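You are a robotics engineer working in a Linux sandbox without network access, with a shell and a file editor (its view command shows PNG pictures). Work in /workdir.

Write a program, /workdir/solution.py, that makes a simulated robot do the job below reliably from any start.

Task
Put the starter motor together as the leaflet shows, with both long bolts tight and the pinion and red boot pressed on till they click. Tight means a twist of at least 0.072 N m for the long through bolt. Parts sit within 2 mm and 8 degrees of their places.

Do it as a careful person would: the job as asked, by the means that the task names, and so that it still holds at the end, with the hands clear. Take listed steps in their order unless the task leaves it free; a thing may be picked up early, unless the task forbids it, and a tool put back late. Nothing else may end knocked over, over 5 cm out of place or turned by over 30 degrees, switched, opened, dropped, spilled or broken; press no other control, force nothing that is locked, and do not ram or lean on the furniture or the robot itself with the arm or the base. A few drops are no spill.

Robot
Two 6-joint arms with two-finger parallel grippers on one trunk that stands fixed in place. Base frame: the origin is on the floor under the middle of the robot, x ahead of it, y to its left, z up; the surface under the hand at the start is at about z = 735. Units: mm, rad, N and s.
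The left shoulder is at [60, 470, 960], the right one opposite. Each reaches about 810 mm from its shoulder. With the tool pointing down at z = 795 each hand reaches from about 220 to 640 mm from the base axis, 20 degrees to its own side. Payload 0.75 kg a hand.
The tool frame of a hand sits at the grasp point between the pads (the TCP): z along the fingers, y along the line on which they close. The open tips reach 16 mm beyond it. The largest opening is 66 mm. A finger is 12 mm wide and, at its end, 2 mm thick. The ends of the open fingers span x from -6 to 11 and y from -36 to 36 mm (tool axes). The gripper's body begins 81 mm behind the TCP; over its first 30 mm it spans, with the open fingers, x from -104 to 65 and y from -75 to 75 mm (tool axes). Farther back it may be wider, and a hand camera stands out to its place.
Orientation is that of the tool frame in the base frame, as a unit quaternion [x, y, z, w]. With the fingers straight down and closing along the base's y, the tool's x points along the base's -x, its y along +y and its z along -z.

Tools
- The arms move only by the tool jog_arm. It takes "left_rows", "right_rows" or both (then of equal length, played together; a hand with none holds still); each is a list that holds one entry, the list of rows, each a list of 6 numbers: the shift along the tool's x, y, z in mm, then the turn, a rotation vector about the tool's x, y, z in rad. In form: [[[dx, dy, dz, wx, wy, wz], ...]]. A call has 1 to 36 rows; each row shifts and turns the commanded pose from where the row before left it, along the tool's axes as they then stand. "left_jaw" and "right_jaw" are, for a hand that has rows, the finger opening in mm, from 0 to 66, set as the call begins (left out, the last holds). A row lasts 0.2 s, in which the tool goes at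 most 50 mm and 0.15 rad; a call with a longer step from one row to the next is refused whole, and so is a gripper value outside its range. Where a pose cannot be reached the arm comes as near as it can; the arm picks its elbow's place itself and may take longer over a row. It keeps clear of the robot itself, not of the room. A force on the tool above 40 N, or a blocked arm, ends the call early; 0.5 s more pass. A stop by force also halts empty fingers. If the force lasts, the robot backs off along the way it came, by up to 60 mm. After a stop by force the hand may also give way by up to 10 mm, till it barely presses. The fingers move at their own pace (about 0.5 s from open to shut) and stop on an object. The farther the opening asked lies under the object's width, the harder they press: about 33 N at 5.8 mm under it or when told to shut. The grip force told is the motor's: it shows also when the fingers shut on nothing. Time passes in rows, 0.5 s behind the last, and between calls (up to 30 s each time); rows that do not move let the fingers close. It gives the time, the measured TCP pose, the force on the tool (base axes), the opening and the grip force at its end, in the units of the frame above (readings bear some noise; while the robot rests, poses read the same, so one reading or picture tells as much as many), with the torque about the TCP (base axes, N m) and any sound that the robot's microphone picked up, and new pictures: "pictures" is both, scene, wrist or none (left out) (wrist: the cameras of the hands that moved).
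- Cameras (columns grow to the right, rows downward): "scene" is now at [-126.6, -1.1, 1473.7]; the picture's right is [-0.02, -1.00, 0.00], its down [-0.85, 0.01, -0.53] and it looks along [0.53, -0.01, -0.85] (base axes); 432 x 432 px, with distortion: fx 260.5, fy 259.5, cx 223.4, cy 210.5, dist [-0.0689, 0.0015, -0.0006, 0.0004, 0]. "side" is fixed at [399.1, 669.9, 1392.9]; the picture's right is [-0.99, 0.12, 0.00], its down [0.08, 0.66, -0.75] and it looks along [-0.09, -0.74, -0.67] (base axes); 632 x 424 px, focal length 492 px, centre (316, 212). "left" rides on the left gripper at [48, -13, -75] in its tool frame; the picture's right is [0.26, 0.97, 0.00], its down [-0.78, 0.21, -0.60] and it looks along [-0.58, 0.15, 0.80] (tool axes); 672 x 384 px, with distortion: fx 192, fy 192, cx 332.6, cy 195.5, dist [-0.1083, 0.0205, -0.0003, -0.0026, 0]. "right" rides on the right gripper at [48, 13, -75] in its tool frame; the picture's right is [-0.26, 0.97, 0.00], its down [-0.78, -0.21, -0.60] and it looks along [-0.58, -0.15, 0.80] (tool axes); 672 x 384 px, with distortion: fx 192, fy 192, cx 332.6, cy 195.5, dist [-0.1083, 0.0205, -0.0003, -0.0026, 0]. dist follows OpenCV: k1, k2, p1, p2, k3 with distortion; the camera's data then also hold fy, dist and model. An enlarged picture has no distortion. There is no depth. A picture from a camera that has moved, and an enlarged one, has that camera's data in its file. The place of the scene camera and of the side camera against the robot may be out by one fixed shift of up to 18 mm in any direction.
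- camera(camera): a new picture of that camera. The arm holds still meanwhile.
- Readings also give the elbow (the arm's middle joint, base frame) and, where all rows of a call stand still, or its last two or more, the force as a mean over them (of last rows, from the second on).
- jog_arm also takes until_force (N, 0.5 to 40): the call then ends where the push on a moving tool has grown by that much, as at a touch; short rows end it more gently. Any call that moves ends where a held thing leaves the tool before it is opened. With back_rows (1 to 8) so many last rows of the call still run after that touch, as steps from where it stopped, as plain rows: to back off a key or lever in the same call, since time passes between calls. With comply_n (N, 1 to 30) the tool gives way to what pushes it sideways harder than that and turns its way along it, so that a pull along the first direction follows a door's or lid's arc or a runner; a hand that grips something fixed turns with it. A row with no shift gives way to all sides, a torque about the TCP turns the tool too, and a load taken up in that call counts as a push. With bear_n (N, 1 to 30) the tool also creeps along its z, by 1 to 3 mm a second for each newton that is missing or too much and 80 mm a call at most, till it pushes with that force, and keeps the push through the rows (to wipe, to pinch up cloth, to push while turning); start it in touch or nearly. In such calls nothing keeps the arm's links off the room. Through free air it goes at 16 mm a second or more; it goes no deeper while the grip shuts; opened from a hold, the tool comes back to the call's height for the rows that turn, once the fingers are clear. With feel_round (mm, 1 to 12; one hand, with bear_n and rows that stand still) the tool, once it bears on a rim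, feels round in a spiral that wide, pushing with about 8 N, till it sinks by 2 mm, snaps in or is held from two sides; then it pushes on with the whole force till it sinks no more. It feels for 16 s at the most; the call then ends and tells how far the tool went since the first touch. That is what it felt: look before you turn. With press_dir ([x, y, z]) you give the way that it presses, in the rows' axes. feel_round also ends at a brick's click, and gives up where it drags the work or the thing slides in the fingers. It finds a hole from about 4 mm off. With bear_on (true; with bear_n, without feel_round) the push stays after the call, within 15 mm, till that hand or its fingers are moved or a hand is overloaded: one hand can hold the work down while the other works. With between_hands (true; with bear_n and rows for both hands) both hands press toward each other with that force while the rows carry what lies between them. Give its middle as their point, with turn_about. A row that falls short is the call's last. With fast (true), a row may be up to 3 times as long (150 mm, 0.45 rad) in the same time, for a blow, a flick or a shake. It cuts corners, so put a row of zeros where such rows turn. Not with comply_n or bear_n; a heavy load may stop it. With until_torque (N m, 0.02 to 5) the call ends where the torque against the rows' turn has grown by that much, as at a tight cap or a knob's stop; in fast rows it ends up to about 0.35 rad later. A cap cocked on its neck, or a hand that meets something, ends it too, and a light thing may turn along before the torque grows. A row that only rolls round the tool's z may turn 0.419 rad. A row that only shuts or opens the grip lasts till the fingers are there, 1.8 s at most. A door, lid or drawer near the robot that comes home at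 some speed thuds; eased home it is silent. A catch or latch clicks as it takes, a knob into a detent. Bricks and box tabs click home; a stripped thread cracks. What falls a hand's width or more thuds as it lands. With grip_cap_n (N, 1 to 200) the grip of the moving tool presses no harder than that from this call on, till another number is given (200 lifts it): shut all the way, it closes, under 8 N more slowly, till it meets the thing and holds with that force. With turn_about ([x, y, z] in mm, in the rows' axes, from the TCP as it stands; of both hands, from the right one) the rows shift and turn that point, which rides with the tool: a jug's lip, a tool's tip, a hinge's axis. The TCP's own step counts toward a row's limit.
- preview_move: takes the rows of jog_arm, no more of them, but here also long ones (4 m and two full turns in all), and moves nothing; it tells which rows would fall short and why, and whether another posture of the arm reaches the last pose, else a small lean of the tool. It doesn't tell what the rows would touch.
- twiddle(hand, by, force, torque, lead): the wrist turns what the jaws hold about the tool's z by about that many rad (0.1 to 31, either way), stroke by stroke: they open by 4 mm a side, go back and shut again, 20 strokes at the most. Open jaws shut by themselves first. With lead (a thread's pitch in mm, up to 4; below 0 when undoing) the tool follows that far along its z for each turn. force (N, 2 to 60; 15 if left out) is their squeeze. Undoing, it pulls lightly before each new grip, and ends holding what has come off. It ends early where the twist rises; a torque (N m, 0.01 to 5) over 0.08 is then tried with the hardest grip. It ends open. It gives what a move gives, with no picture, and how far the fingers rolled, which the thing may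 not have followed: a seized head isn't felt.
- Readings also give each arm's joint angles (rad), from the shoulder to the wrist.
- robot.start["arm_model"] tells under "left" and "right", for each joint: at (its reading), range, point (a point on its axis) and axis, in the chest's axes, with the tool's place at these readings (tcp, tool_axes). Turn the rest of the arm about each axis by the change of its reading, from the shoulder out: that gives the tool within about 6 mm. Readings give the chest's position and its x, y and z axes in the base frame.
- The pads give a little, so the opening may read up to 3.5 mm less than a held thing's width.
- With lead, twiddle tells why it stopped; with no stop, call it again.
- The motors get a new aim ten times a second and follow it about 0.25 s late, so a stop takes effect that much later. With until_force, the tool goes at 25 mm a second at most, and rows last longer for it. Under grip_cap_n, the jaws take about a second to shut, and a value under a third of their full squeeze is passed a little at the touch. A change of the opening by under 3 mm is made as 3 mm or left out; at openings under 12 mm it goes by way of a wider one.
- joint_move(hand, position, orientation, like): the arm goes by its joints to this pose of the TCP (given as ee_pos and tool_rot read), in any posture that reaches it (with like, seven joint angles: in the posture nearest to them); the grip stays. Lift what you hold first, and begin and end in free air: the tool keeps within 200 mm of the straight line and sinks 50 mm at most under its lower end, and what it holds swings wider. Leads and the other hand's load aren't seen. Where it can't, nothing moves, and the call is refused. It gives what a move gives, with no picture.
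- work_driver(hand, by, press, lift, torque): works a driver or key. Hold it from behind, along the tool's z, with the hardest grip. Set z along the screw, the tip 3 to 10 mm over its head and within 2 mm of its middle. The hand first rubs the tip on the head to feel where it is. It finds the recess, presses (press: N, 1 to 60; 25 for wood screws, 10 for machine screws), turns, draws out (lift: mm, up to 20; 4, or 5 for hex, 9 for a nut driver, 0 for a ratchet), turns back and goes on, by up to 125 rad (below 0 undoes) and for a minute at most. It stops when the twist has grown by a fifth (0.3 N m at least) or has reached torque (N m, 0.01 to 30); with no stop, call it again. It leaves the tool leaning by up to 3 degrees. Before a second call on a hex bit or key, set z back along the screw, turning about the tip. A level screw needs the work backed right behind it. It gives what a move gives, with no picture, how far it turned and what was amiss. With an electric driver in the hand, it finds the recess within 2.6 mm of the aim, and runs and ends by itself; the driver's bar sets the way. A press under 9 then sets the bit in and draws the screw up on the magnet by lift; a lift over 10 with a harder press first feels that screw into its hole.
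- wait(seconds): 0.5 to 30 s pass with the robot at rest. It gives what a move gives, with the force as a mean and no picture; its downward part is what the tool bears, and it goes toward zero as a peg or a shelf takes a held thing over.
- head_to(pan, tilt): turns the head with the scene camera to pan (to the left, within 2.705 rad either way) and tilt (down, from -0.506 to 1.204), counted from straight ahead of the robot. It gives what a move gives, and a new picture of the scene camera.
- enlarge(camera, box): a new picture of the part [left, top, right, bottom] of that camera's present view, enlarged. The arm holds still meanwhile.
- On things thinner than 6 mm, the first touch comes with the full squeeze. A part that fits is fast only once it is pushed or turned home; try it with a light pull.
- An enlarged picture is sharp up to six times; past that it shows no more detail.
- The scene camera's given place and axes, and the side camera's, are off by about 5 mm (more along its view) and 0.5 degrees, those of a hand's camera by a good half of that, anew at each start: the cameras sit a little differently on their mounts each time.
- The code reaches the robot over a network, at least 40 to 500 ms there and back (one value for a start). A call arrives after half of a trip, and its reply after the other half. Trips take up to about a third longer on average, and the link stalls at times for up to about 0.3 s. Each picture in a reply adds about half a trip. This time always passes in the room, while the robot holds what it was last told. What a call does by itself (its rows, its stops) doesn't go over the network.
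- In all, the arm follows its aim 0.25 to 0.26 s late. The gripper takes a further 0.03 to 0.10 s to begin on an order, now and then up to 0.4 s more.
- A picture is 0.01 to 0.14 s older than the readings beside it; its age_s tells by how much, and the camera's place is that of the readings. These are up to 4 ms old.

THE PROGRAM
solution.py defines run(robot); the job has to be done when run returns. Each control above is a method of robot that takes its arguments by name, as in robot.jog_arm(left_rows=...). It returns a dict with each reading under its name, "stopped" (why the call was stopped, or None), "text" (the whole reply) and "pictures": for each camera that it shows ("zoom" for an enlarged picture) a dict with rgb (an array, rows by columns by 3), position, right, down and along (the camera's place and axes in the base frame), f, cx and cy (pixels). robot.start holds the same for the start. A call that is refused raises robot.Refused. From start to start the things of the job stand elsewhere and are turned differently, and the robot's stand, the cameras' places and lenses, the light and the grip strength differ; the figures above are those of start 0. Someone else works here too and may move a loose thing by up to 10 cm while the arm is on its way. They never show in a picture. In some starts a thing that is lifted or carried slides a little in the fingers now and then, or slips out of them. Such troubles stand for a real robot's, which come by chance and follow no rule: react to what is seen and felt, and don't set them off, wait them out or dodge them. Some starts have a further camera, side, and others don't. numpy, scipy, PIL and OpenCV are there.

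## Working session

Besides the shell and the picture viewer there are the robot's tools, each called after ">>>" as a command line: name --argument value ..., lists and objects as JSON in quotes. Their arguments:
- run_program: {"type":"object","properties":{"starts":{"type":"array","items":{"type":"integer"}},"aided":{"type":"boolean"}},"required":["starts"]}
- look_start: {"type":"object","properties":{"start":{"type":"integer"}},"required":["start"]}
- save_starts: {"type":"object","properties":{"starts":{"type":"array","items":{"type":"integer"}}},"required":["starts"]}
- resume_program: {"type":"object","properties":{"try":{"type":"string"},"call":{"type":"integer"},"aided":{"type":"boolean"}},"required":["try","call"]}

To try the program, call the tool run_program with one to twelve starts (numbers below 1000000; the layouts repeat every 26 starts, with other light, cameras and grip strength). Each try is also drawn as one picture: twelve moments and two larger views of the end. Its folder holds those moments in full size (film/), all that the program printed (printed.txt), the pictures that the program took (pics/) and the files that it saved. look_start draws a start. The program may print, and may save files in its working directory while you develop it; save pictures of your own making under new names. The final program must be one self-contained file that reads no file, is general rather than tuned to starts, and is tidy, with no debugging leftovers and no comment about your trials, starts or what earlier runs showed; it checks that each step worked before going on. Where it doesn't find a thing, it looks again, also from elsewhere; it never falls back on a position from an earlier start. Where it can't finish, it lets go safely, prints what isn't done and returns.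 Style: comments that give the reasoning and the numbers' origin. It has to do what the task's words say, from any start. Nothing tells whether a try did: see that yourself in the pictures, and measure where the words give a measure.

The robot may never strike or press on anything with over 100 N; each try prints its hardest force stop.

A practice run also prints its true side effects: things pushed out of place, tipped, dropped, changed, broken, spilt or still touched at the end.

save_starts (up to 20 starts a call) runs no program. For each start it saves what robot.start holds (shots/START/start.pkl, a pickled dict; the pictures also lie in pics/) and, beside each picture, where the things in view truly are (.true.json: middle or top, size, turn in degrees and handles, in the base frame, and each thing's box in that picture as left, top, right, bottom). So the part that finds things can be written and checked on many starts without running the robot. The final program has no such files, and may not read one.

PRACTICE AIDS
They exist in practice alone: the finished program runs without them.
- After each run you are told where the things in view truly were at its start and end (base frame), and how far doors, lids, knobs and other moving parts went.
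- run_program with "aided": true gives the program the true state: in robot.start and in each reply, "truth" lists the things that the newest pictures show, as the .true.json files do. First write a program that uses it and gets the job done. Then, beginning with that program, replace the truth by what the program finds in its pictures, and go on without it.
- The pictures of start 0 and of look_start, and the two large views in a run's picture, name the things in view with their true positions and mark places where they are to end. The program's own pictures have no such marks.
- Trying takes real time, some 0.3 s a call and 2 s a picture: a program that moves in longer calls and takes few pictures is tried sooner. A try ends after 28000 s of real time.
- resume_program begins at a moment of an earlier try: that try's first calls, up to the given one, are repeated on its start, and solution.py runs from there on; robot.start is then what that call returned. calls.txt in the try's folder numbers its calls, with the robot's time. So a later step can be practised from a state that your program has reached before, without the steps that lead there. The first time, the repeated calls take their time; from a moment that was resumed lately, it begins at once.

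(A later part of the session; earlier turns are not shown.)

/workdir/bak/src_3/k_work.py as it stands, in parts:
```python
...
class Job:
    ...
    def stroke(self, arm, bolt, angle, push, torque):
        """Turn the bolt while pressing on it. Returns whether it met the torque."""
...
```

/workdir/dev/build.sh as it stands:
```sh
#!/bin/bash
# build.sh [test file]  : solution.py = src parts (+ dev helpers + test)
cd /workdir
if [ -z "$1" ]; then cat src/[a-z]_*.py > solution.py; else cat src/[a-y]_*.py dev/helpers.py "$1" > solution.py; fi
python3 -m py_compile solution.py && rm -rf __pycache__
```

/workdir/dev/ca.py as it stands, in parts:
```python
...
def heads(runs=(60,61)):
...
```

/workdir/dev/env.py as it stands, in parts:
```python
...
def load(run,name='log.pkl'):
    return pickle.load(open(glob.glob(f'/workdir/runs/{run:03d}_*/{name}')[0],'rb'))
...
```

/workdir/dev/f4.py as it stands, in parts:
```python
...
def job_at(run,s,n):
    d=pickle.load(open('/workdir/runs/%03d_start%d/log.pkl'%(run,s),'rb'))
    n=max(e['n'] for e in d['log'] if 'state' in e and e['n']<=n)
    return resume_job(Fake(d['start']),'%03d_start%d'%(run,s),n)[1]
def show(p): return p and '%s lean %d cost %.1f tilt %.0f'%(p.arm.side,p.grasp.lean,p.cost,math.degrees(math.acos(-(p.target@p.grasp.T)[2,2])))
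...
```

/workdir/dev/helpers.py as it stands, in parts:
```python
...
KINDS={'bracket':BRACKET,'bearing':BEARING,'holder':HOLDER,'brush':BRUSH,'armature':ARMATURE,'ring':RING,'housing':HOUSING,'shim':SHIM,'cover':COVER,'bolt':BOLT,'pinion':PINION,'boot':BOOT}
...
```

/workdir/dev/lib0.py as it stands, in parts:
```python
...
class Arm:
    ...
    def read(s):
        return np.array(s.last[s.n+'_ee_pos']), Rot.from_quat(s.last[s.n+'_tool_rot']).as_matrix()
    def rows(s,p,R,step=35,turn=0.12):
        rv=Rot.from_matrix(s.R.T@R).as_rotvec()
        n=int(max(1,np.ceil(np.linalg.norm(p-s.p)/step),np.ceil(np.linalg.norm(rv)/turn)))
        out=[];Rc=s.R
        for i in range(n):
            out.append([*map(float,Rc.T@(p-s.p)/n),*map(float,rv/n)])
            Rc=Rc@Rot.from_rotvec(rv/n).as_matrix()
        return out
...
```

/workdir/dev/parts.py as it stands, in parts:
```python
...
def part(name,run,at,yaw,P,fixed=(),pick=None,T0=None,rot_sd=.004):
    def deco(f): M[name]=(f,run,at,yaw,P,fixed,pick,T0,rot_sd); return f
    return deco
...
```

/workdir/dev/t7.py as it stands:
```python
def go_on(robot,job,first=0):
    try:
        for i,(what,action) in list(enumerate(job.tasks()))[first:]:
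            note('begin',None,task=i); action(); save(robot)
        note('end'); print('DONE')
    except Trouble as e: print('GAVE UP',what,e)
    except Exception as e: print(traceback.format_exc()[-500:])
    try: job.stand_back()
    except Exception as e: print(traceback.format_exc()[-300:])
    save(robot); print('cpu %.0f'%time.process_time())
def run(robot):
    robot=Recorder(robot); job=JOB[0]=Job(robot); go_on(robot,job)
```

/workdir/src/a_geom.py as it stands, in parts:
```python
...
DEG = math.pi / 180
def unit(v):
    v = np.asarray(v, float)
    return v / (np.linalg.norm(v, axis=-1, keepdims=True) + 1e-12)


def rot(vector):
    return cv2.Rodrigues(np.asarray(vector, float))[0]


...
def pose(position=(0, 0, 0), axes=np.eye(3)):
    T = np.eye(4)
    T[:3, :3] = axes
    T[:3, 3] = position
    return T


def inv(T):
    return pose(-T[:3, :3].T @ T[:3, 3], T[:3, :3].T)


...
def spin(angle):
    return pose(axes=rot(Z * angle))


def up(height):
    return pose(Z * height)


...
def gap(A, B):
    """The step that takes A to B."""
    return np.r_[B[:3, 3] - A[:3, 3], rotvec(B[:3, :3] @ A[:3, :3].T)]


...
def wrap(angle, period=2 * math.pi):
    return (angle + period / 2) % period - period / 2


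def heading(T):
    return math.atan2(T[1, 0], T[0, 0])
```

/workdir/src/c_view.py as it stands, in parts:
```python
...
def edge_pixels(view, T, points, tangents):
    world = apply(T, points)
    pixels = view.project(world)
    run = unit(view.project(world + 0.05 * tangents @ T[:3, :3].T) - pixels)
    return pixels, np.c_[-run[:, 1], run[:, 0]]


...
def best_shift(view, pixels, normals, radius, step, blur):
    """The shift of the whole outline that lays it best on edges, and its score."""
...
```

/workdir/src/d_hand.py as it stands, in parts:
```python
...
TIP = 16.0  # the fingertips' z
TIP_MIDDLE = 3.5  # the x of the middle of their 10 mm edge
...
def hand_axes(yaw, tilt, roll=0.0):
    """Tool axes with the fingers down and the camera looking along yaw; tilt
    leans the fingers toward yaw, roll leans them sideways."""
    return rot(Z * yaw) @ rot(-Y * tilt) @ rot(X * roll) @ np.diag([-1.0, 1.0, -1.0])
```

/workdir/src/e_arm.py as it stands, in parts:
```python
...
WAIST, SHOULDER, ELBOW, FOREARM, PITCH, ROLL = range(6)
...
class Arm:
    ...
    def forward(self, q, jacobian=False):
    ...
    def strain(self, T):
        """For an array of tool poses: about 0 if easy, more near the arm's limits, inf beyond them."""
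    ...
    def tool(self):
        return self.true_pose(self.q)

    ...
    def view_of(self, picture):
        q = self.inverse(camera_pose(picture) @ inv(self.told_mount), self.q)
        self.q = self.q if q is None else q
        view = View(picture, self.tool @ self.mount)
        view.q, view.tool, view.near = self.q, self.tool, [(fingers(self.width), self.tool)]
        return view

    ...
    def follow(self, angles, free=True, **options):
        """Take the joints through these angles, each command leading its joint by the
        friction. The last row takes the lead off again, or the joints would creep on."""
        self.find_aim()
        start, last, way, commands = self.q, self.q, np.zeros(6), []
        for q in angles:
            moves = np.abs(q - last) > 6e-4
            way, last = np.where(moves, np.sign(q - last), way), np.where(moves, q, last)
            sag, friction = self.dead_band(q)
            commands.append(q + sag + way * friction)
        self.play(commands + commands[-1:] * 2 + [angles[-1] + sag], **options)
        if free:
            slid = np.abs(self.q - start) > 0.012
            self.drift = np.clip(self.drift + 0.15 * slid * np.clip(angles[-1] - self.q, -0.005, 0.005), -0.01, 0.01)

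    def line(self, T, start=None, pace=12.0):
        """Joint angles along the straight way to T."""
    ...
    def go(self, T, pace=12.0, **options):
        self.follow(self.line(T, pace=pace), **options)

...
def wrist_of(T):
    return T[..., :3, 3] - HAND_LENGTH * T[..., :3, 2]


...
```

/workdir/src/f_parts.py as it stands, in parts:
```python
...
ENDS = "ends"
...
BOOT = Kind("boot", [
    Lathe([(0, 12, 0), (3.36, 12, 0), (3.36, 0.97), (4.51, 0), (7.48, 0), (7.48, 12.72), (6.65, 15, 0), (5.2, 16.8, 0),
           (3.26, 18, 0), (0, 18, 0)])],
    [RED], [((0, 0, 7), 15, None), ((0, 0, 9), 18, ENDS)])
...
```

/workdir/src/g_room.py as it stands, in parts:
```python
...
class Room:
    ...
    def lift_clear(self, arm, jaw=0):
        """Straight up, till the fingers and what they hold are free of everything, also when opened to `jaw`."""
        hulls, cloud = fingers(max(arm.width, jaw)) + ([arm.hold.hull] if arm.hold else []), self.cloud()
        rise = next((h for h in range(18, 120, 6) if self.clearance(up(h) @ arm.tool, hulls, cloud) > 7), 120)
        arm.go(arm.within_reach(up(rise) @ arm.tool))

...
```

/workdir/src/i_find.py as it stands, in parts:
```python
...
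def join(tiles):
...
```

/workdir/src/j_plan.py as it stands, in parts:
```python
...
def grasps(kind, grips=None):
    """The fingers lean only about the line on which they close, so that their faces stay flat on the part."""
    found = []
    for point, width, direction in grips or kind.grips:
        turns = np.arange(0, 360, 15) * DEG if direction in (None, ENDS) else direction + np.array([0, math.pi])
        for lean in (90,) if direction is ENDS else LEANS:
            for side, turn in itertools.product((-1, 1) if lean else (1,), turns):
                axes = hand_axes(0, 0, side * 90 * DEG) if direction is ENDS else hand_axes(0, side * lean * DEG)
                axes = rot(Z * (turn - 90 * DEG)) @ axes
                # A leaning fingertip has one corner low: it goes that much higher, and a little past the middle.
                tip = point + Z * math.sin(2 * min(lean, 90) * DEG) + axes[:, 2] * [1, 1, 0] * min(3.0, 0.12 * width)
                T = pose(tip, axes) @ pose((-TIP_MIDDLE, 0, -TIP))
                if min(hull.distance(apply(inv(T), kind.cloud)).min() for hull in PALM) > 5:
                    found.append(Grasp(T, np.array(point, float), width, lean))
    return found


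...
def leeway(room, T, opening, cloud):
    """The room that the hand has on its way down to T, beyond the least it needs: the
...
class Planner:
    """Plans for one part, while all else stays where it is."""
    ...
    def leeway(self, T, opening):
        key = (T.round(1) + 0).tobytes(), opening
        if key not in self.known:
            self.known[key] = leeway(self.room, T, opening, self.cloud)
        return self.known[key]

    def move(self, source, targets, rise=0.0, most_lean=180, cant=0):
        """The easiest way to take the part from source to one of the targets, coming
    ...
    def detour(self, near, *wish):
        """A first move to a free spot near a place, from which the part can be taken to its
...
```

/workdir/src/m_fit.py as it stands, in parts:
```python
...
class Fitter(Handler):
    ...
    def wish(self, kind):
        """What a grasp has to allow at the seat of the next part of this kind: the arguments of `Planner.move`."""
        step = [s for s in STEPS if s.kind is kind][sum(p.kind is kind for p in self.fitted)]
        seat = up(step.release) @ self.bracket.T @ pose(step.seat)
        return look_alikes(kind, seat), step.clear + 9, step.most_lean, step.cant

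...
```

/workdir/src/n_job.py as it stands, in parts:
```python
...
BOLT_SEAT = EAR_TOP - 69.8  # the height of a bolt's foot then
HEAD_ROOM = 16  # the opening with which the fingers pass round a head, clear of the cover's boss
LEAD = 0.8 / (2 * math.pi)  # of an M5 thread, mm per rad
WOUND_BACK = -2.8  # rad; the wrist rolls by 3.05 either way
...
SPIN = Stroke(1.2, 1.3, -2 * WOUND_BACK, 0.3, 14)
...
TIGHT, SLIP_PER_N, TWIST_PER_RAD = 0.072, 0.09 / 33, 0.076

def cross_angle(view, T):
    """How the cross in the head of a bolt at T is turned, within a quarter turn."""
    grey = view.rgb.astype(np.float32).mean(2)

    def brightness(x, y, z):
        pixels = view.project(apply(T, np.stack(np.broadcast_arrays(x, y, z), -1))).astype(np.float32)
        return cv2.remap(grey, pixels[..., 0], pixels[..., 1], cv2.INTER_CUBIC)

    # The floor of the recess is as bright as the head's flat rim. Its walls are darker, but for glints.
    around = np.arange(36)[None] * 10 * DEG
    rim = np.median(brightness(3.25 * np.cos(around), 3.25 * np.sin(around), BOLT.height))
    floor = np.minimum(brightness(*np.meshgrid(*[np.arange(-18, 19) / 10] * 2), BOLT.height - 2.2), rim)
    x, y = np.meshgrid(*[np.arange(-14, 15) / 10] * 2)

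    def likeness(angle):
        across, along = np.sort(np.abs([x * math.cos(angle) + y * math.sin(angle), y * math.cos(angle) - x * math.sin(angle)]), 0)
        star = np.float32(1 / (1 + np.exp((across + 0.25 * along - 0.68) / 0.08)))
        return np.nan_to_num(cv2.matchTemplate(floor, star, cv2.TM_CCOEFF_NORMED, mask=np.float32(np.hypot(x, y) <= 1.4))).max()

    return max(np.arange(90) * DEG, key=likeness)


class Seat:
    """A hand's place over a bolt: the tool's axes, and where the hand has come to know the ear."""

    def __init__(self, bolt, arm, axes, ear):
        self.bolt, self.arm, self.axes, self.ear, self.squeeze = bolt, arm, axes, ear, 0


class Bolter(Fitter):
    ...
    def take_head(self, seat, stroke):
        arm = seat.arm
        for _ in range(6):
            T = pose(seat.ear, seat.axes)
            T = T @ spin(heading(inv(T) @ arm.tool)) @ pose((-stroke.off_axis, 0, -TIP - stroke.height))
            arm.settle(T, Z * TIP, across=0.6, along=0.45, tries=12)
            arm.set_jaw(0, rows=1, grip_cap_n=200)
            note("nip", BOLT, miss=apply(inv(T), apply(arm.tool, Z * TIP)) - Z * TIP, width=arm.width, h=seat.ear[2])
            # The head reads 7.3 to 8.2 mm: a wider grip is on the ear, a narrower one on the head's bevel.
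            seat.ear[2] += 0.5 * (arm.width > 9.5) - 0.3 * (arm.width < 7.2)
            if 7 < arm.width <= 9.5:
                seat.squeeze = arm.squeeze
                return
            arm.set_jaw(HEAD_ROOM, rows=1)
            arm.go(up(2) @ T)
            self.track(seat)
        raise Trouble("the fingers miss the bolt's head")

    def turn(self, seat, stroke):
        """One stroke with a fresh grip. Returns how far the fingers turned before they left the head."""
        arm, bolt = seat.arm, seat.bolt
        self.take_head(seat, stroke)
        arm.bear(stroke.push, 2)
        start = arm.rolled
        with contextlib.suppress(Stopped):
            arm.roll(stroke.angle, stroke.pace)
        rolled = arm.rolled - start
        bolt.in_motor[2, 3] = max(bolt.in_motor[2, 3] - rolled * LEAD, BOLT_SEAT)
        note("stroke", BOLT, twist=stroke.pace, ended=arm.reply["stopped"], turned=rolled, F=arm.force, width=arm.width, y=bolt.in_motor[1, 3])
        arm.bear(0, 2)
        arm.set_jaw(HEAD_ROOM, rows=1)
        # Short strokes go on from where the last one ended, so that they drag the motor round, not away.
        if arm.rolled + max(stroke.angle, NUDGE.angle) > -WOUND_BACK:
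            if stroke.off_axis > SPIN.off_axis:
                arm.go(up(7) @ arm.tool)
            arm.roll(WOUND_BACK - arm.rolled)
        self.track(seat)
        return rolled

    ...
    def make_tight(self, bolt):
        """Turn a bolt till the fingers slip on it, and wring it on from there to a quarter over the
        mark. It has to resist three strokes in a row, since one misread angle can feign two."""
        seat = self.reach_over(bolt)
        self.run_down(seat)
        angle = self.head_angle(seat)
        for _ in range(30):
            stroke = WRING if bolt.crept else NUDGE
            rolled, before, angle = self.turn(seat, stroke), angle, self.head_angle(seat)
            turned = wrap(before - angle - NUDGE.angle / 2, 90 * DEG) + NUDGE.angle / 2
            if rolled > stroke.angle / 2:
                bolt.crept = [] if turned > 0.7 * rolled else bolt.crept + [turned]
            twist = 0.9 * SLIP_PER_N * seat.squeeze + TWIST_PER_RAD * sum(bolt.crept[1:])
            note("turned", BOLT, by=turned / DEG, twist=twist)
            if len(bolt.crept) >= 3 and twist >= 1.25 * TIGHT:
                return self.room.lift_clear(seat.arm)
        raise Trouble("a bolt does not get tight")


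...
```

```bash
cd /workdir && sed -n '/^class Room/,$p' src/g_room.py
```

```text
class Room:
    def __init__(self):
        self.bracket = Part(BRACKET)
        self.parts = [self.bracket]
        self.board = None
        self.walls = [PLATFORM]
        self.fixture_cloud = surface(FIXTURES, 3.5)
        self.clutter = np.zeros((0, 3))

    def cloud(self, without=()):
        """Points on everything that stands on the bench."""
        clouds = [apply(p.T, p.kind.cloud) for p in self.parts if p.T is not None and p not in without]
        if self.board is not None:
            clouds.append(apply(self.board, self.fixture_cloud))
        return np.vstack([self.clutter] + clouds)

    def bodies(self, without=(), near=None):
        """What can hide something near this point."""
        return [(FIXTURES, self.board)] + [p.body for p in self.parts if p.T is not None and p not in without
                                           and np.linalg.norm((p.centre - near)[:2]) < 90]

    def floor(self, points):
        """The height of board or bench under each point."""
        local = apply(inv(self.board), points) * [1, 1, 0] - Z
        return np.where(BOARD.distance(local.reshape(-1, 3)) < 0, BOARD_Z, BENCH_Z)

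    def on_rest(self, kind, T):
        foot = apply(inv(self.board), T[:3, 3])
        return T[2, 2] > 0.95 and any(np.abs(foot - rest).max() < 7 and abs(foot[2] - rest[2]) < 3.5
                                      for rest in RESTS.get(kind, ()))

    def lay(self, kind, R, view, pixel):
        """The pose, turned as R, of a thing that rests with its middle on this line of sight."""
        T = pose(view.at_height(pixel, BOARD_Z + kind.size / 2)[0]) @ R @ pose(-kind.middle)
        for _ in range(3):
            points = apply(T, kind.outline)
            middle = apply(T, kind.middle)
            T = pose(view.at_height(pixel, middle[2] - (points[:, 2] - self.floor(points)).min())[0] - middle) @ T
        return T

    def lies(self, kind, view, pixel):
        """All the ways in which a kind can rest on this line of sight."""
        turns = rest_poses(kind)
        x, y, _ = apply(inv(self.board), view.at_height(pixel, BOARD_Z + kind.size / 2)[0])
        # On the board's edge it may have tipped outward, onto the bench.
        for beyond, outward in ((abs(x) - BOARD_SIZE[0], X * np.sign(x)), (abs(y) - BOARD_SIZE[1], Y * np.sign(y))):
            if abs(beyond) < kind.radius + 8:
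                hinge = np.cross(Z, self.board[:3, :3] @ outward)
                turns += [pose(axes=rot(hinge * tilt * DEG)) @ R for tilt in (18, 38) for R in standing_poses(kind)]
        return [self.lay(kind, R, view, pixel) for R in turns]

    def headroom(self, points):
        """The least distance of the points from bench, board and walls."""
        least = min(points[:, 2].min() - BENCH_Z, *(wall.distance(points).min() for wall in self.walls))
        if self.board is not None:
            least = min(least, BOARD.distance(apply(inv(self.board), points)).min())
        return least

    def clearance(self, T, hulls, cloud):
        """The least distance of these solids, carried by the tool at T, from the room and the cloud."""
        least = min(FAR, self.headroom(apply(T, np.vstack([hull.corners for hull in hulls]))))
        local = apply(inv(T), cloud[np.abs(cloud[:, :2] - T[:2, 3]).max(1) < 220])
        for hull in hulls:
            close = local[local[:, 2] < hull.corners[:, 2].max() + least]
            close = close[((close > hull.corners.min(0) - least) & (close < hull.corners.max(0) + least)).all(1)]
            if len(close):
                least = min(least, hull.distance(close).min())
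        return least

    def travel(self, arm, T, margin=14.0, jaw=None):
        """Go to T by the lowest way that keeps the margin: up, across and down."""
        # Only the hand's shape is checked, so the forearm has to stay above it.
        if angle_between(T[:3, 2], -Z) > MOST_TILT + 10 * DEG:
            raise Trouble(f"the {arm.side} hand would have to lie too flat")
        hulls = fingers(max(arm.width, jaw or 0)) + PALM + ([arm.hold.hull] if arm.hold else [])
        cloud = self.cloud()
        if jaw and jaw > arm.width + 2 and self.clearance(arm.tool, fingers(jaw), cloud) < 4:
            self.lift_clear(arm, jaw)
        start = arm.tool
        ends = [self.clearance(P, hulls, cloud) for P in (start, T)]

        def clear(angles, least):
            return all(self.clearance(arm.true_pose(q), hulls, cloud) >= least for q in angles)

        for rise in (0, 15, 30, 50, 75, 100, 130, 170, 220):
            level = min(start[2, 3], T[2, 3]) + rise
            high = [arm.within_reach(up(level - P[2, 3]) @ P) if level > P[2, 3] + 1 else P for P in (start, T)]
            rising = [] if high[0] is start else arm.line(high[0], pace=22)
            across = arm.sweep(rising[-1] if rising else arm.q, arm.solve(high[1]))
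            between = [(a + b) / 2 for a, b in zip(across, across[1:])]
            if clear(across + between, min(margin, *(end + rise / 2 - 1 for end in ends))):
                sinking = [] if high[1] is T else arm.line(T, across[-1], pace=22)
                if clear(rising, min(ends[0], margin) - 2) and clear(sinking, min(ends[1], margin) - 2):
                    return arm.follow(rising + across + sinking, jaw=jaw)
        raise Trouble(f"no clear way for the {arm.side} arm")

    def lift_clear(self, arm, jaw=0):
        """Straight up, till the fingers and what they hold are free of everything, also when opened to `jaw`."""
        hulls, cloud = fingers(max(arm.width, jaw)) + ([arm.hold.hull] if arm.hold else []), self.cloud()
        rise = next((h for h in range(18, 120, 6) if self.clearance(up(h) @ arm.tool, hulls, cloud) > 7), 120)
        arm.go(arm.within_reach(up(rise) @ arm.tool))

    def viewpoints(self, arm, point, distance, yaws, tilts, roll=0.0, margin=20.0):
        """Tool poses that point the fingers at a place from this far off, the easiest first."""
        away = point - arm.shoulder
        poses = np.array([pose(point, hand_axes(math.atan2(away[1], away[0]) + yaw * DEG, tilt * DEG, roll * DEG))
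                          @ pose((-12, 0, -TIP - distance)) for yaw in yaws for tilt in tilts])
        cost = arm.strain(poses) + [(yaw - yaws[0]) ** 2 / 900 + (tilt - tilts[0]) ** 2 / 100
                                    for yaw in yaws for tilt in tilts]
        cloud = self.cloud()
        for i in np.argsort(cost):
            if np.isfinite(cost[i]) and self.clearance(poses[i], fingers(66) + PALM, cloud) >= margin:
                yield cost[i], poses[i]

    def park(self, arm):
        """Off to its own side, out of the other arm's way and the head camera's sight."""
        place = arm.points[SHOULDER] + [260, 40 * np.sign(arm.shoulder[1]), 0]
        if np.linalg.norm(arm.tool[:3, 3] - place) > 40:
            self.travel(arm, pose(place, hand_axes(-0.3 * np.sign(arm.shoulder[1]), 0)), margin=25, jaw=None if arm.hold else 66)
```

```bash
cd /workdir && cp -r src bak/src_10 && python3 - <<'E'
import re
def sub(f,a,b,n=1):
    s=open(f).read(); assert s.count(a)>=1,(f,a[:60]); assert n!=1 or s.count(a)==1,(f,a[:60],s.count(a)); open(f,'w').write(s.replace(a,b))
# 1 aim
sub('src/e_arm.py','''            slid = np.abs(self.q - start) > 0.012
            self.drift = np.clip(self.drift + 0.15 * slid * np.clip(angles[-1] - self.q, -0.005, 0.005), -0.01, 0.01)
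''','''            slid = (np.abs(self.q - start) > 0.012) & (np.arange(6) != ROLL)
            self.drift = np.clip(self.drift + 0.15 * slid * np.clip(angles[-1] - self.q, -0.005, 0.005), -0.01, 0.01)
            # Friction explains no wider miss: the robot's aim has then crept away from the sum of the rows.
            miss = gap(self.read, self.forward(angles[-1]))
            if np.linalg.norm(miss[:3]) > 4 or np.linalg.norm(miss[3:]) > DEG:
                self.aim_known = False
''')
# 2 cross
s=open('src/n_job.py').read()
a=s.index('def cross_angle'); b=s.index('class Seat')
s=s[:a]+'''def cross_angle(view, T):
    """How the cross in the head of a bolt at T is turned, within a quarter turn. The eight edges
    on which its slots meet the cone tell the turn; the two circles of the head's top pin its middle."""
    inner, outer = np.array([0.68, 0.68, 71.9]), np.array([2.79, 0.68, 74])
    slots = [rot(Z * k * 90 * DEG) * [1, mirror, 1] for k in range(4) for mirror in (-1, 1)]
    spokes = np.array([rot(Z * k * math.pi / 16) @ X for k in range(32)])
    points = np.vstack([np.linspace(inner, outer, 21)[1::2] @ R.T for R in slots] + [r * spokes + 74 * Z for r in (2.86, 3.63)])
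    tangents = np.vstack([[unit(R @ (outer - inner))] * 10 for R in slots] + [np.cross(Z, spokes)] * 2)
    return max(np.arange(0, 90, 1.5) * DEG,
               key=lambda angle: best_shift(view, *edge_pixels(view, T @ spin(angle), points, tangents), 16, 1, 1.0)[1])


'''+s[b:]
open('src/n_job.py','w').write(s)
# 3 strokes
sub('src/n_job.py','''        arm = seat.arm
        for _ in range(6):
            T = pose(seat.ear, seat.axes)
            T = T @ spin(heading(inv(T) @ arm.tool)) @ pose((-stroke.off_axis, 0, -TIP - stroke.height))
''','''        # While the head stands high, the fingertips keep away from the cover, whose rim they could catch.
        arm, height = seat.arm, max(stroke.height, seat.bolt.in_motor[2, 3] - BOLT_SEAT - 0.6)
        for _ in range(6):
            T = pose(seat.ear, seat.axes)
            T = T @ spin(heading(inv(T) @ arm.tool)) @ pose((-stroke.off_axis, 0, -TIP - height))
            if np.linalg.norm((T - arm.tool)[:2, 3]) > 3:
                # Level with the head, they would push it along.
                way = arm.line(up(T[2, 3] + OVER_HEAD - arm.tool[2, 3]) @ arm.tool)
                arm.follow(way + arm.line(up(OVER_HEAD) @ T, way[-1]))
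''')
sub('src/n_job.py','''            if stroke.off_axis > SPIN.off_axis:
                arm.go(up(7) @ arm.tool)
''','''            arm.go(up(OVER_HEAD) @ arm.tool)
''')
sub('src/n_job.py','''LEAD = 0.8''','''OVER_HEAD = 7  # the rise that takes the fingertips off a head
LEAD = 0.8''')
sub('src/n_job.py','''        """Turn a bolt till the fingers slip on it, and wring it on from there to a quarter over the
        mark. It has to resist three strokes in a row, since one misread angle can feign two."""
''','''        """Turn a bolt till the fingers slip on it, and wring it on from there to well over the mark.
        A poor grip slips early, so the bolt has to resist four grips in a row, and all but stand in the last."""
''')
sub('src/n_job.py','''            if len(bolt.crept) >= 3 and twist >= 1.25 * TIGHT:
                return self.room.lift_clear(seat.arm)
''','''            # Weak fingers gain little by more strokes, and have to make do with a smaller margin.
            margin = 1.4 if len(bolt.crept) < 10 else 1.15
            if len(bolt.crept) >= 4 and turned < 12 * DEG and twist >= margin * TIGHT:
                return self.room.lift_clear(seat.arm)
''')
# 5 finer ENDS
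sub('src/j_plan.py','''        turns = np.arange(0, 360, 15) * DEG if direction in (None, ENDS) else direction + np.array([0, math.pi])
''','''        if direction in (None, ENDS):
            turns = np.arange(0, 360, 4 if direction is ENDS else 15) * DEG
        else:
            turns = direction + np.array([0, math.pi])
''')
E
dev/build.sh dev/t7.py && head -5 dev/sc.py && cat > /tmp/c.py <<'E'
exec(open('/workdir/dev/rd.py').read().split("if __name__")[0])
import time
H=pickle.load(open('/tmp/heads.pkl','rb')); t0=time.time()
r=np.array([wrap(cross_angle(view_of(e),e['T'])/DEG-t,90) for k,e,t in H]); print(len(r),(abs(r)>8).sum(),r.std(),r.mean(),(time.time()-t0)/len(r))
E
python3 /tmp/c.py; python3 dev/rd.py 61 34 1600-2000 | grep -E "trouble|locate|plan|begin" | cut -c1-160 | tail -12
```

```text
exec(open('/workdir/dev/env.py').read()); sys.path.append('/workdir/dev')
def unpack(p): return {**p,'rgb':cv2.imdecode(p['rgb'],1)}
def tiles(d): return [View(unpack(l['pic'])) for l in d['log'] if l['tag']=='tile']
def full(d): return [View(unpack(l['pic'])) for l in d['log'] if l['tag']=='scene'][0]
def ortho(views,z,x0=200,x1=720,y0=-480,y1=480,s=1.5):
122 0 1.2898930879971895 0.17623049188444836 0.25831560228691725
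1651 2982s locate boot 0.57
1651 2982s trouble  why=there is no way to take hold of the boot
1655 2989s locate boot 0.58
1655 2989s trouble  why=there is no way to take hold of the boot
1659 2997s locate boot 0.57
1659 2997s trouble  why=there is no way to take hold of the boot
1663 3004s locate boot 0.56
1663 3004s trouble  why=there is no way to take hold of the boot
1667 3012s locate boot 0.58
1667 3012s trouble  why=there is no way to take hold of the boot
1671 3019s locate boot 0.58
1671 3019s trouble  why=there is no way to take hold of the boot
```

```bash
cd /workdir && cat > /tmp/m.py <<'E'
exec(open('/workdir/dev/f4.py').read().split("if __name__")[0].replace("if __name__","if 0 and __name__")) if 0 else None
src=open('/workdir/dev/f4.py').read(); exec(src[:src.rindex("if __name__")])
j=job_at(61,34,1651); part=[p for p in j.room.parts if p.kind is BOOT][0]
print(part.centre, part.T[:3,2]); t=time.time()
P=Planner(j.room,j.arms,part); w=j.wish(BOOT); print('boot',show(P.move(part.T,*w)),show(P.detour((part.centre+j.bracket.centre)/2,*w)),time.time()-t)
print([w_.corners.round() for w_ in j.room.walls[1:]])
# scattered things in all layouts
import json
for s in range(26):
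    T=json.load(open(glob.glob('/workdir/shots/%d/pics/*scene.true.json'%s)[0])); T=T['things'] if isinstance(T,dict) else T
    out=[]
    for t in T:
        k=t['name'].split()[-1]
        if k in KINDS:
            c=np.array(t['centre']); d=min(np.hypot(c[0]-60,c[1]-y) for y in (-470,470))
            if d>545: out.append('%s(%d,%d)%d'%(k,c[0],c[1],d))
    print(s,' '.join(out))
E
python3 /tmp/m.py
```

```text
[661.69  82.96 743.77] [0.06 1.   0.  ]
boot None None 3.06266450881958
[array([[ 710.,  -86.,  735.],
       [ 625.,  335.,  735.],
       [ 901.,  -47.,  735.],
       [ 815.,  374.,  735.],
       [ 824.,  -63., 1005.],
       [ 738.,  359., 1005.]])]
0 bracket(412,-30)563 brush(484,-100)562 pinion(557,29)664
1 housing(434,62)553
2 bracket(412,20)571 brush(554,-65)638 pinion(458,-67)566
3 
4 bracket(406,-43)549 armature(538,180)559 pinion(548,-15)667 boot(487,-50)598
5 brush(449,87)545 armature(425,19)580
6 bracket(446,15)596 brush(551,-57)641 pinion(610,-163)629 boot(373,-8)558
7 brush(510,66)604 boot(493,-38)611
8 bracket(443,16)593 brush(591,-50)677 brush(572,283)545 pinion(498,-54)604 boot(577,9)692
9 bracket(412,20)571 brush(548,82)623 housing(543,143)583 pinion(538,-30)649
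10 pinion(473,-45)592 boot(464,-97)549
11 pinion(500,132)554 boot(495,40)611
12 bracket(412,20)571 brush(495,17)628 boot(564,-117)615
13 bearing(408,-25)564 brush(580,86)646 armature(542,-3)671 housing(480,88)567
14 bracket(417,-40)558 pinion(418,50)551 boot(510,-38)623
15 pinion(497,-105)569 boot(475,56)586
16 brush(516,66)609 boot(505,-100)578
17 bracket(412,-30)563 pinion(539,-139)582
18 cover(516,-35)630 boot(561,35)663
19 brush(495,25)622
20 brush(534,-167)562 armature(545,48)642 pinion(510,-49)616
21 brush(400,39)548 housing(524,45)629
22 brush(496,53)603 pinion(467,3)619
23 housing(478,115)548 pinion(503,-75)593 boot(459,-13)606
24 brush(405,-6)578 boot(515,-110)580
25 bracket(412,20)571 brush(488,-12)626 pinion(544,-157)576 boot(507,-69)600
```

```bash
cd /workdir && cat > /tmp/m.py <<'E'
src=open('/workdir/dev/f4.py').read(); exec(src[:src.rindex("if __name__")])
j=job_at(61,34,1651); part=[p for p in j.room.parts if p.kind is BOOT][0]
P=Planner(j.room,j.arms,part)
rows=[]
for g in grasps(BOOT):
    T=part.T@g.T; tilt=math.acos(-T[2,2])/DEG
    if tilt>70: continue
    for a in j.arms:
        d=np.linalg.norm(wrist_of(T)-a.shoulder)
        if d<604: rows.append((d,a.side,tilt,g.lean,g.width,a.strain(T),a.strain(up(30)@T),P.leeway(T,g.opening)))
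for r in sorted(rows)[:30]: print('%.0f %s tilt %.0f lean %d w %d strain %.1f %.1f leeway %.1f'%r)
E
python3 /tmp/m.py
```

```text
540 left tilt 65 lean 57 w 15 strain inf inf leeway -29.6
541 left tilt 65 lean 57 w 15 strain inf inf leeway -32.1
541 left tilt 66 lean 54 w 15 strain inf inf leeway -31.4
541 left tilt 63 lean 66 w 15 strain inf inf leeway -26.7
542 left tilt 66 lean 54 w 15 strain inf inf leeway -34.0
542 left tilt 63 lean 66 w 15 strain inf inf leeway -24.9
543 left tilt 67 lean 51 w 15 strain inf inf leeway -33.3
545 left tilt 67 lean 51 w 15 strain inf inf leeway -36.1
546 left tilt 68 lean 48 w 15 strain inf inf leeway -35.2
548 left tilt 68 lean 48 w 15 strain inf inf leeway -38.2
549 left tilt 69 lean 45 w 15 strain inf inf leeway -37.2
551 left tilt 69 lean 45 w 15 strain inf inf leeway -40.4
553 left tilt 61 lean 78 w 15 strain inf inf leeway -20.9
556 left tilt 61 lean 78 w 15 strain inf inf leeway -20.0
558 left tilt 53 lean 57 w 15 strain inf inf leeway -7.7
558 left tilt 53 lean 57 w 15 strain inf inf leeway -15.0
559 left tilt 55 lean 54 w 15 strain inf inf leeway -7.7
559 left tilt 55 lean 54 w 15 strain inf 7.3 leeway -22.1
560 left tilt 56 lean 51 w 15 strain 10.5 9.1 leeway -8.9
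560 left tilt 50 lean 66 w 15 strain inf inf leeway -9.6
561 left tilt 56 lean 51 w 15 strain 7.3 6.4 leeway -29.2
561 left tilt 58 lean 48 w 15 strain 10.0 8.7 leeway -11.6
562 left tilt 50 lean 66 w 15 strain inf inf leeway -7.7
563 left tilt 58 lean 48 w 15 strain 6.6 5.7 leeway -31.1
564 left tilt 60 lean 45 w 15 strain inf 8.5 leeway -14.5
566 left tilt 60 lean 45 w 15 strain inf 5.4 leeway -25.6
567 left tilt 62 lean 42 w 15 strain inf 8.6 leeway -17.4
569 left tilt 62 lean 42 w 15 strain inf 5.4 leeway -29.3
573 left tilt 46 lean 78 w 15 strain 9.3 8.0 leeway -7.7
574 left tilt 68 lean 90 w 18 strain inf inf leeway -63.8
```

```bash
cd /workdir && cat >> /tmp/m.py <<'E'
print()
for r in sorted(rows,key=lambda r:-r[-1])[:10]: print('%.0f %s tilt %.0f lean %d w %d strain %.1f %.1f leeway %.1f'%r)
E
python3 /tmp/m.py | tail -10
```

```text
601 left tilt 44 lean 90 w 18 strain inf inf leeway 2.9
594 left tilt 48 lean 90 w 18 strain inf inf leeway -0.6
594 left tilt 38 lean 66 w 15 strain inf 8.6 leeway -2.3
588 left tilt 43 lean 57 w 15 strain inf 7.7 leeway -2.7
601 left tilt 45 lean 90 w 15 strain inf inf leeway -3.3
597 left tilt 45 lean 90 w 15 strain inf inf leeway -3.3
576 left tilt 46 lean 78 w 15 strain 6.8 5.8 leeway -4.0
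592 left tilt 38 lean 66 w 15 strain inf 8.7 leeway -4.7
583 left tilt 56 lean 90 w 18 strain inf 7.1 leeway -5.1
598 left tilt 44 lean 90 w 18 strain inf inf leeway -5.2
```

```bash
cd /workdir && free -g; df -h . | tail -1; du -sh runs; ls -la runs/061_start34/log.pkl; sed -n '/^class Scout/,$p' src/k_steps.py
```

```text
               total        used        free      shared  buff/cache   available
Mem:               3           0           3           0           0           3
Swap:              0           0           0
/dev/vda        252G  5.2G   76G   7% /
3.5G	runs
-rw-r--r-- 1 agent agent 43099407 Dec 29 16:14 runs/061_start34/log.pkl
class Scout:
    def __init__(self, robot):
        self.robot, self.room = robot, Room()
        self.arms = [Arm(robot, side) for side in ("left", "right")]
        self.bracket = self.room.bracket
        self.room.parts += [Part(step.kind) for step in STEPS]
        self.misses = []  # (kind, place) where a close look did not find it
        self.scene = self.home = None

    @property
    def hold(self):
        return next((arm.hold for arm in self.arms if arm.hold), None)

    def use(self, arm):
        """The other arm makes way; with None, both do."""
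        for other in self.arms:
            if other is not arm:
                self.room.park(other)

    def survey(self):
        self.use(None)
        return Survey(overview(self.robot, "scene", self.scene))

    def find_board(self):
        self.use(None)
        for tilt in (0.9, 0.8, 1.0):
            self.scene = View(self.robot.head_to(pan=0.0, tilt=tilt)["pictures"]["scene"])
            survey = self.survey()
            board = survey.board()
            if board.share < SEEN:
                continue
            # The board lies level on the bench and its size is known: that corrects the camera's given place.
            self.room.board = pose([*board.T[:2, 3], BOARD_Z]) @ spin(heading(board.T))
            for view in (self.scene, survey.view):
                view.T = self.room.board @ inv(board.T) @ view.T
            leaflet = survey.leaflet()
            self.room.walls[1:] = [] if leaflet is None else [Hull(apply(leaflet, LEAFLET.corners), False)]
            self.take_stock(survey)
            if self.bracket.T is not None:
                self.bracket.T, self.bracket.in_motor = upright(self.bracket.T), np.eye(4)
                return
        raise Trouble("the parts board with the end bracket is not in sight")

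    def get_ready(self):
        """Calibrate both arms on the bracket; that counts only if it has stayed put meanwhile."""
        self.find_board()
        for arm in self.arms:
            for _ in range(3):
                self.use(arm)
                arm.errors, was = np.zeros(len(ERROR_SPREAD)), self.bracket.T
                calibrated = calibrate(arm, self.room, self.bracket)
                self.find_motor()
                note("calibrated", BRACKET, ok=calibrated, change=gap(was, self.bracket.T))
                if calibrated and np.linalg.norm(gap(was, self.bracket.T)[:2]) < 3:
                    self.place_motor(was)
                    break
            else:
                raise Trouble(f"the {arm.side} hand does not see the bracket")

    # -- loose parts

    def miss(self, part):
        """It is not where it was thought to be, so it has to be searched for."""
        if part is not self.bracket:
            self.misses.append((part.kind, part.centre))
            part.T = None

    def missed(self, kind, place):
        return sum(k is kind and np.linalg.norm(p - place) < 12 for k, p in self.misses)

    def take_stock(self, survey, only=None):
        """Place the loose parts by a survey, or only this one."""
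        room = self.room
        wanted = [only] if only else [p for p in room.parts if p.in_motor is None]
        for part in room.parts:
            if part.T is not None and part not in wanted:
                survey.take(part.body, 2)
        for part in sorted(wanted, key=lambda p: SEARCH_ORDER.index(p.kind)):
            part.T = next((T for score, share, T in survey.candidates(part.kind, room)
                           if score > 0.03 and self.missed(part.kind, apply(T, part.kind.middle)) < 2), None)
            if part.T is not None:
                survey.take(part.body, 2)
        if not only:
            for body in [p.body for p in room.parts if p.T is not None] + [(FIXTURES, room.board), (room.walls, np.eye(4))]:
                survey.take(body, 6)
            room.clutter = survey.clutter()

    def search(self, part):
        """Look over the bench from the head; failing that, from the hands, which see behind things."""
        self.take_stock(self.survey())
        for x, y in itertools.product((70, -40), (150, -150, 300, 0, -300)):
            if part.T is not None:
                return
            arm = self.look_at(apply(self.room.board, (x, y, 0)), 150, 0)
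            view = arm.view_of(self.robot.camera(camera=arm.side)["pictures"][arm.side])
            survey = Survey(overview(self.robot, arm.side, view))
            survey.take(view.near[0], 3)
            self.take_stock(survey, part)

    def look_at(self, point, distance, yaw, also=None):
        """Point the hand that does it most easily at a place, and return its arm.
        also: a second point, which the motor must not hide from it."""
        usual = [yaw + d for d in (0, -25, 25, -50, 50)], [12, 6, 18, 24, 30, 36, 42, 48]
        unusual = [yaw + d for d in range(0, 360, 30)], [12, 0, 24, 36, 48, -12, -24]
        for (yaws, tilts), farther in itertools.product((usual, unusual), (0, 30, 60)):
            spots = []
            for arm in self.arms:
                for cost, T in self.room.viewpoints(arm, point, distance + farther, yaws, tilts):
                    if also is None or not self.behind_motor(also, (T @ arm.mount)[:3, 3]):
                        spots.append((cost, T, arm))
                        break
            if spots:
                _, T, arm = min(spots, key=lambda spot: spot[0])
                self.use(arm)
                self.room.travel(arm, T, jaw=66)
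                return arm
        raise Trouble("a place is out of both hands' sight")

    def behind_motor(self, point, eye):
        sights = point + 3.5 * np.array([X, -X, Y, -Y]) - eye
        return (depth_along([(self.motor, self.bracket.T)], eye, unit(sights)) < np.linalg.norm(sights, axis=1)).any()

    def surroundings(self, part):
        return self.room.bodies([part], part.centre)

    def frame(self, part, T, margin):
        """Points to frame what shows of a part at T."""
        points = apply(T, part.kind.outline)
        if part.kind is BOLT and self.room.on_rest(BOLT, T):
            points = apply(T, [Z * 55, Z * BOLT.height])
        return (points[:, None] + margin * CUBE_DIRECTIONS).reshape(-1, 3)

    def locate(self, part):
        """Find out from close by how a loose part lies."""
        for _ in range(6):
            if part.T is None:
                self.search(part)
            if part.T is None:
                break
            top = np.r_[part.centre[:2], apply(part.T, part.kind.outline)[:, 2].max()]
            arm = self.look_at(top, 45, 50 * self.missed(part.kind, part.centre))
            view = arm.look(self.frame(part, part.T, 16))
            fit = recognise(part.kind, part.T, view, self.room, self.surroundings(part), 15)
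            note("locate", part.kind, view, fit)
            if fit.share > SEEN and stands_out(view, (part.kind.solids, fit.T), self.surroundings(part)):
                part.T = fit.T
                return
            self.miss(part)
        raise Missing(f"the {part.kind.name} is not to be found")

    # -- the motor

    @property
    def fitted(self):
        return [p for p in self.room.parts if p.in_motor is not None]

    @property
    def motor(self):
        """The solids of all that is fitted, in the bracket's frame."""
        return [Placed(solid, p.in_motor) for p in self.fitted for solid in p.kind.solids]

    def place_motor(self, T):
        for part in self.fitted:
            part.T = T @ part.in_motor

    def find_motor(self):
        """Look for the motor from the head: first where it was, then up to 110 mm round there."""
        self.use(None)
        for doubt, turn in ((6, 0), (110, 40)):
            frame = zoom_frame(self.scene, ball(self.bracket.centre + 30 * Z, 75 + doubt))
            view = View(self.robot.enlarge(camera="scene", box=frame)["pictures"]["zoom"], self.scene.T)
            guesses = [upright(self.bracket.T) @ spin(a * DEG) for a in range(-turn, turn + 1, 8)]
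            fit = match(self.motor, guesses, view, doubt, [8, 8, 0.3, 0.003, 0.003, 0.1], self.surroundings(self.bracket)[:1], 4)
            note("found", BRACKET, change=gap(self.bracket.T, fit.T), share=fit.share)
            if fit.share > SEEN:
                return self.place_motor(upright(fit.T))
        raise Trouble("the motor is not to be found")

    def sight_motor(self, arm, point, guide=None):
        """Take the motor's place afresh from a picture of what lies round this point of it.
        It stands loose on the board, so any touch may have shifted or turned it."""
        spread = [2, 2, 2, 0.004, 0.004, 0.03]
        for doubt, turn in ((7, 5), (35, 20), (7, 5)):
            view = arm.look(np.vstack([ball(point, 24), ball(self.bracket.centre, 23 + doubt)]))
            view.near += [(arm.hold.part.kind.solids, arm.hold.T)] if arm.hold else []
            hidden = self.room.bodies(self.fitted, point)
            level = pose(self.bracket.T[:3, 3]) @ spin(heading(self.bracket.T))
            fit = fit_edges(self.motor, level, [view], spread, hidden, 5.5)
            guesses = [level @ spin(a * DEG) for a in range(-turn, turn + 1, 5)]
            moved = match(self.motor, guesses, view, doubt, spread, hidden, start=5.5)
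            fit = moved if moved.share > fit.share + 0.02 else fit
            note("motor", BRACKET, view, fit, solids=self.motor, change=gap(self.bracket.T, fit.T))
            if fit.share > SEEN - 0.03:
                point = apply(fit.T @ inv(self.bracket.T), point)
                self.place_motor(fit.T)
                if doubt < 10:
                    if guide not in (None, self.bracket):
                        self.refit(guide, view)
                    return view
            elif doubt > 10:
                break
        raise Lost("the motor is not where it was")

    def refit(self, part, view):
        """A fitted part has some play: the armature leans in its bearing, the others shift and turn."""
        spread = [0.2, 0.2, 0.2, 0.012, 0.012, 0.01] if part.kind is ARMATURE else [0.4, 0.4, 0.1, 0.003, 0.003, 0.02]
        fit = fit_edges(part.kind.solids, part.T, [view], spread, self.surroundings(part), 5.5)
        note("refit", part.kind, view, fit, change=gap(part.T, fit.T))
        if fit.share > SEEN and fit.length > 100:
            part.T, part.in_motor = fit.T, inv(self.bracket.T) @ fit.T


def upright(T):
    """T, standing level on the board."""
    return pose([*T[:2, 3], BOARD_Z]) @ spin(heading(T))
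```

```bash
cd /workdir && cat > /tmp/m.py <<'E'
src=open('/workdir/dev/f4.py').read(); exec(src[:src.rindex("if __name__")])
j=job_at(61,34,1651); part=[p for p in j.room.parts if p.kind is BOOT][0]
cloud=j.room.cloud(); rows=[]
for opening in (30,26):
 for back in (0,3):
  for h in (0,3):
   for yaw in range(-90,90,4):
    for tilt in range(20,58,2):
        A=hand_axes(yaw*DEG,tilt*DEG); T=pose(part.centre+Z*h-back*unit(A[:,2]*[1,1,0]),A)@pose((-TIP_MIDDLE,0,-TIP))
        for a in j.arms:
            s=a.strain(T)
            if np.isfinite(s): rows.append((leeway(j.room,T,opening,cloud),opening,back,h,yaw,tilt,s,np.linalg.norm(wrist_of(T)-a.shoulder)))
for r in sorted(rows)[::-1][:12]: print(np.round(r,1))
print(sum(r[0]>0 for r in rows if r[1:4]==(30,0,0)))
import resource; print(resource.getrusage(0).ru_maxrss/1e3)
E
python3 /tmp/m.py
```

```text
[  4.   30.    0.    0.  -14.   46.    6.7 580.7]
[  3.9  30.    0.    3.  -14.   46.    6.6 580.4]
[  3.9  30.    3.    0.  -14.   44.    6.7 582.4]
[  3.7  30.    0.    0.  -18.   46.    6.6 576.6]
[  3.7  30.    0.    0.  -18.   44.    6.7 581.1]
[  3.7  30.    3.    3.  -14.   46.    6.2 577.7]
[  3.7  30.    3.    3.  -14.   44.    6.6 582.1]
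[  3.6  30.    3.    0.  -14.   46.    6.3 578. ]
[  3.6  30.    0.    3.  -14.   48.    6.4 576.3]
[  3.5  30.    0.    3.  -18.   48.    6.6 572. ]
[  3.5  30.    0.    3.  -18.   46.    6.5 576.3]
[  3.5  30.    3.    0.  -18.   46.    6.2 573.8]
36
216.172
```

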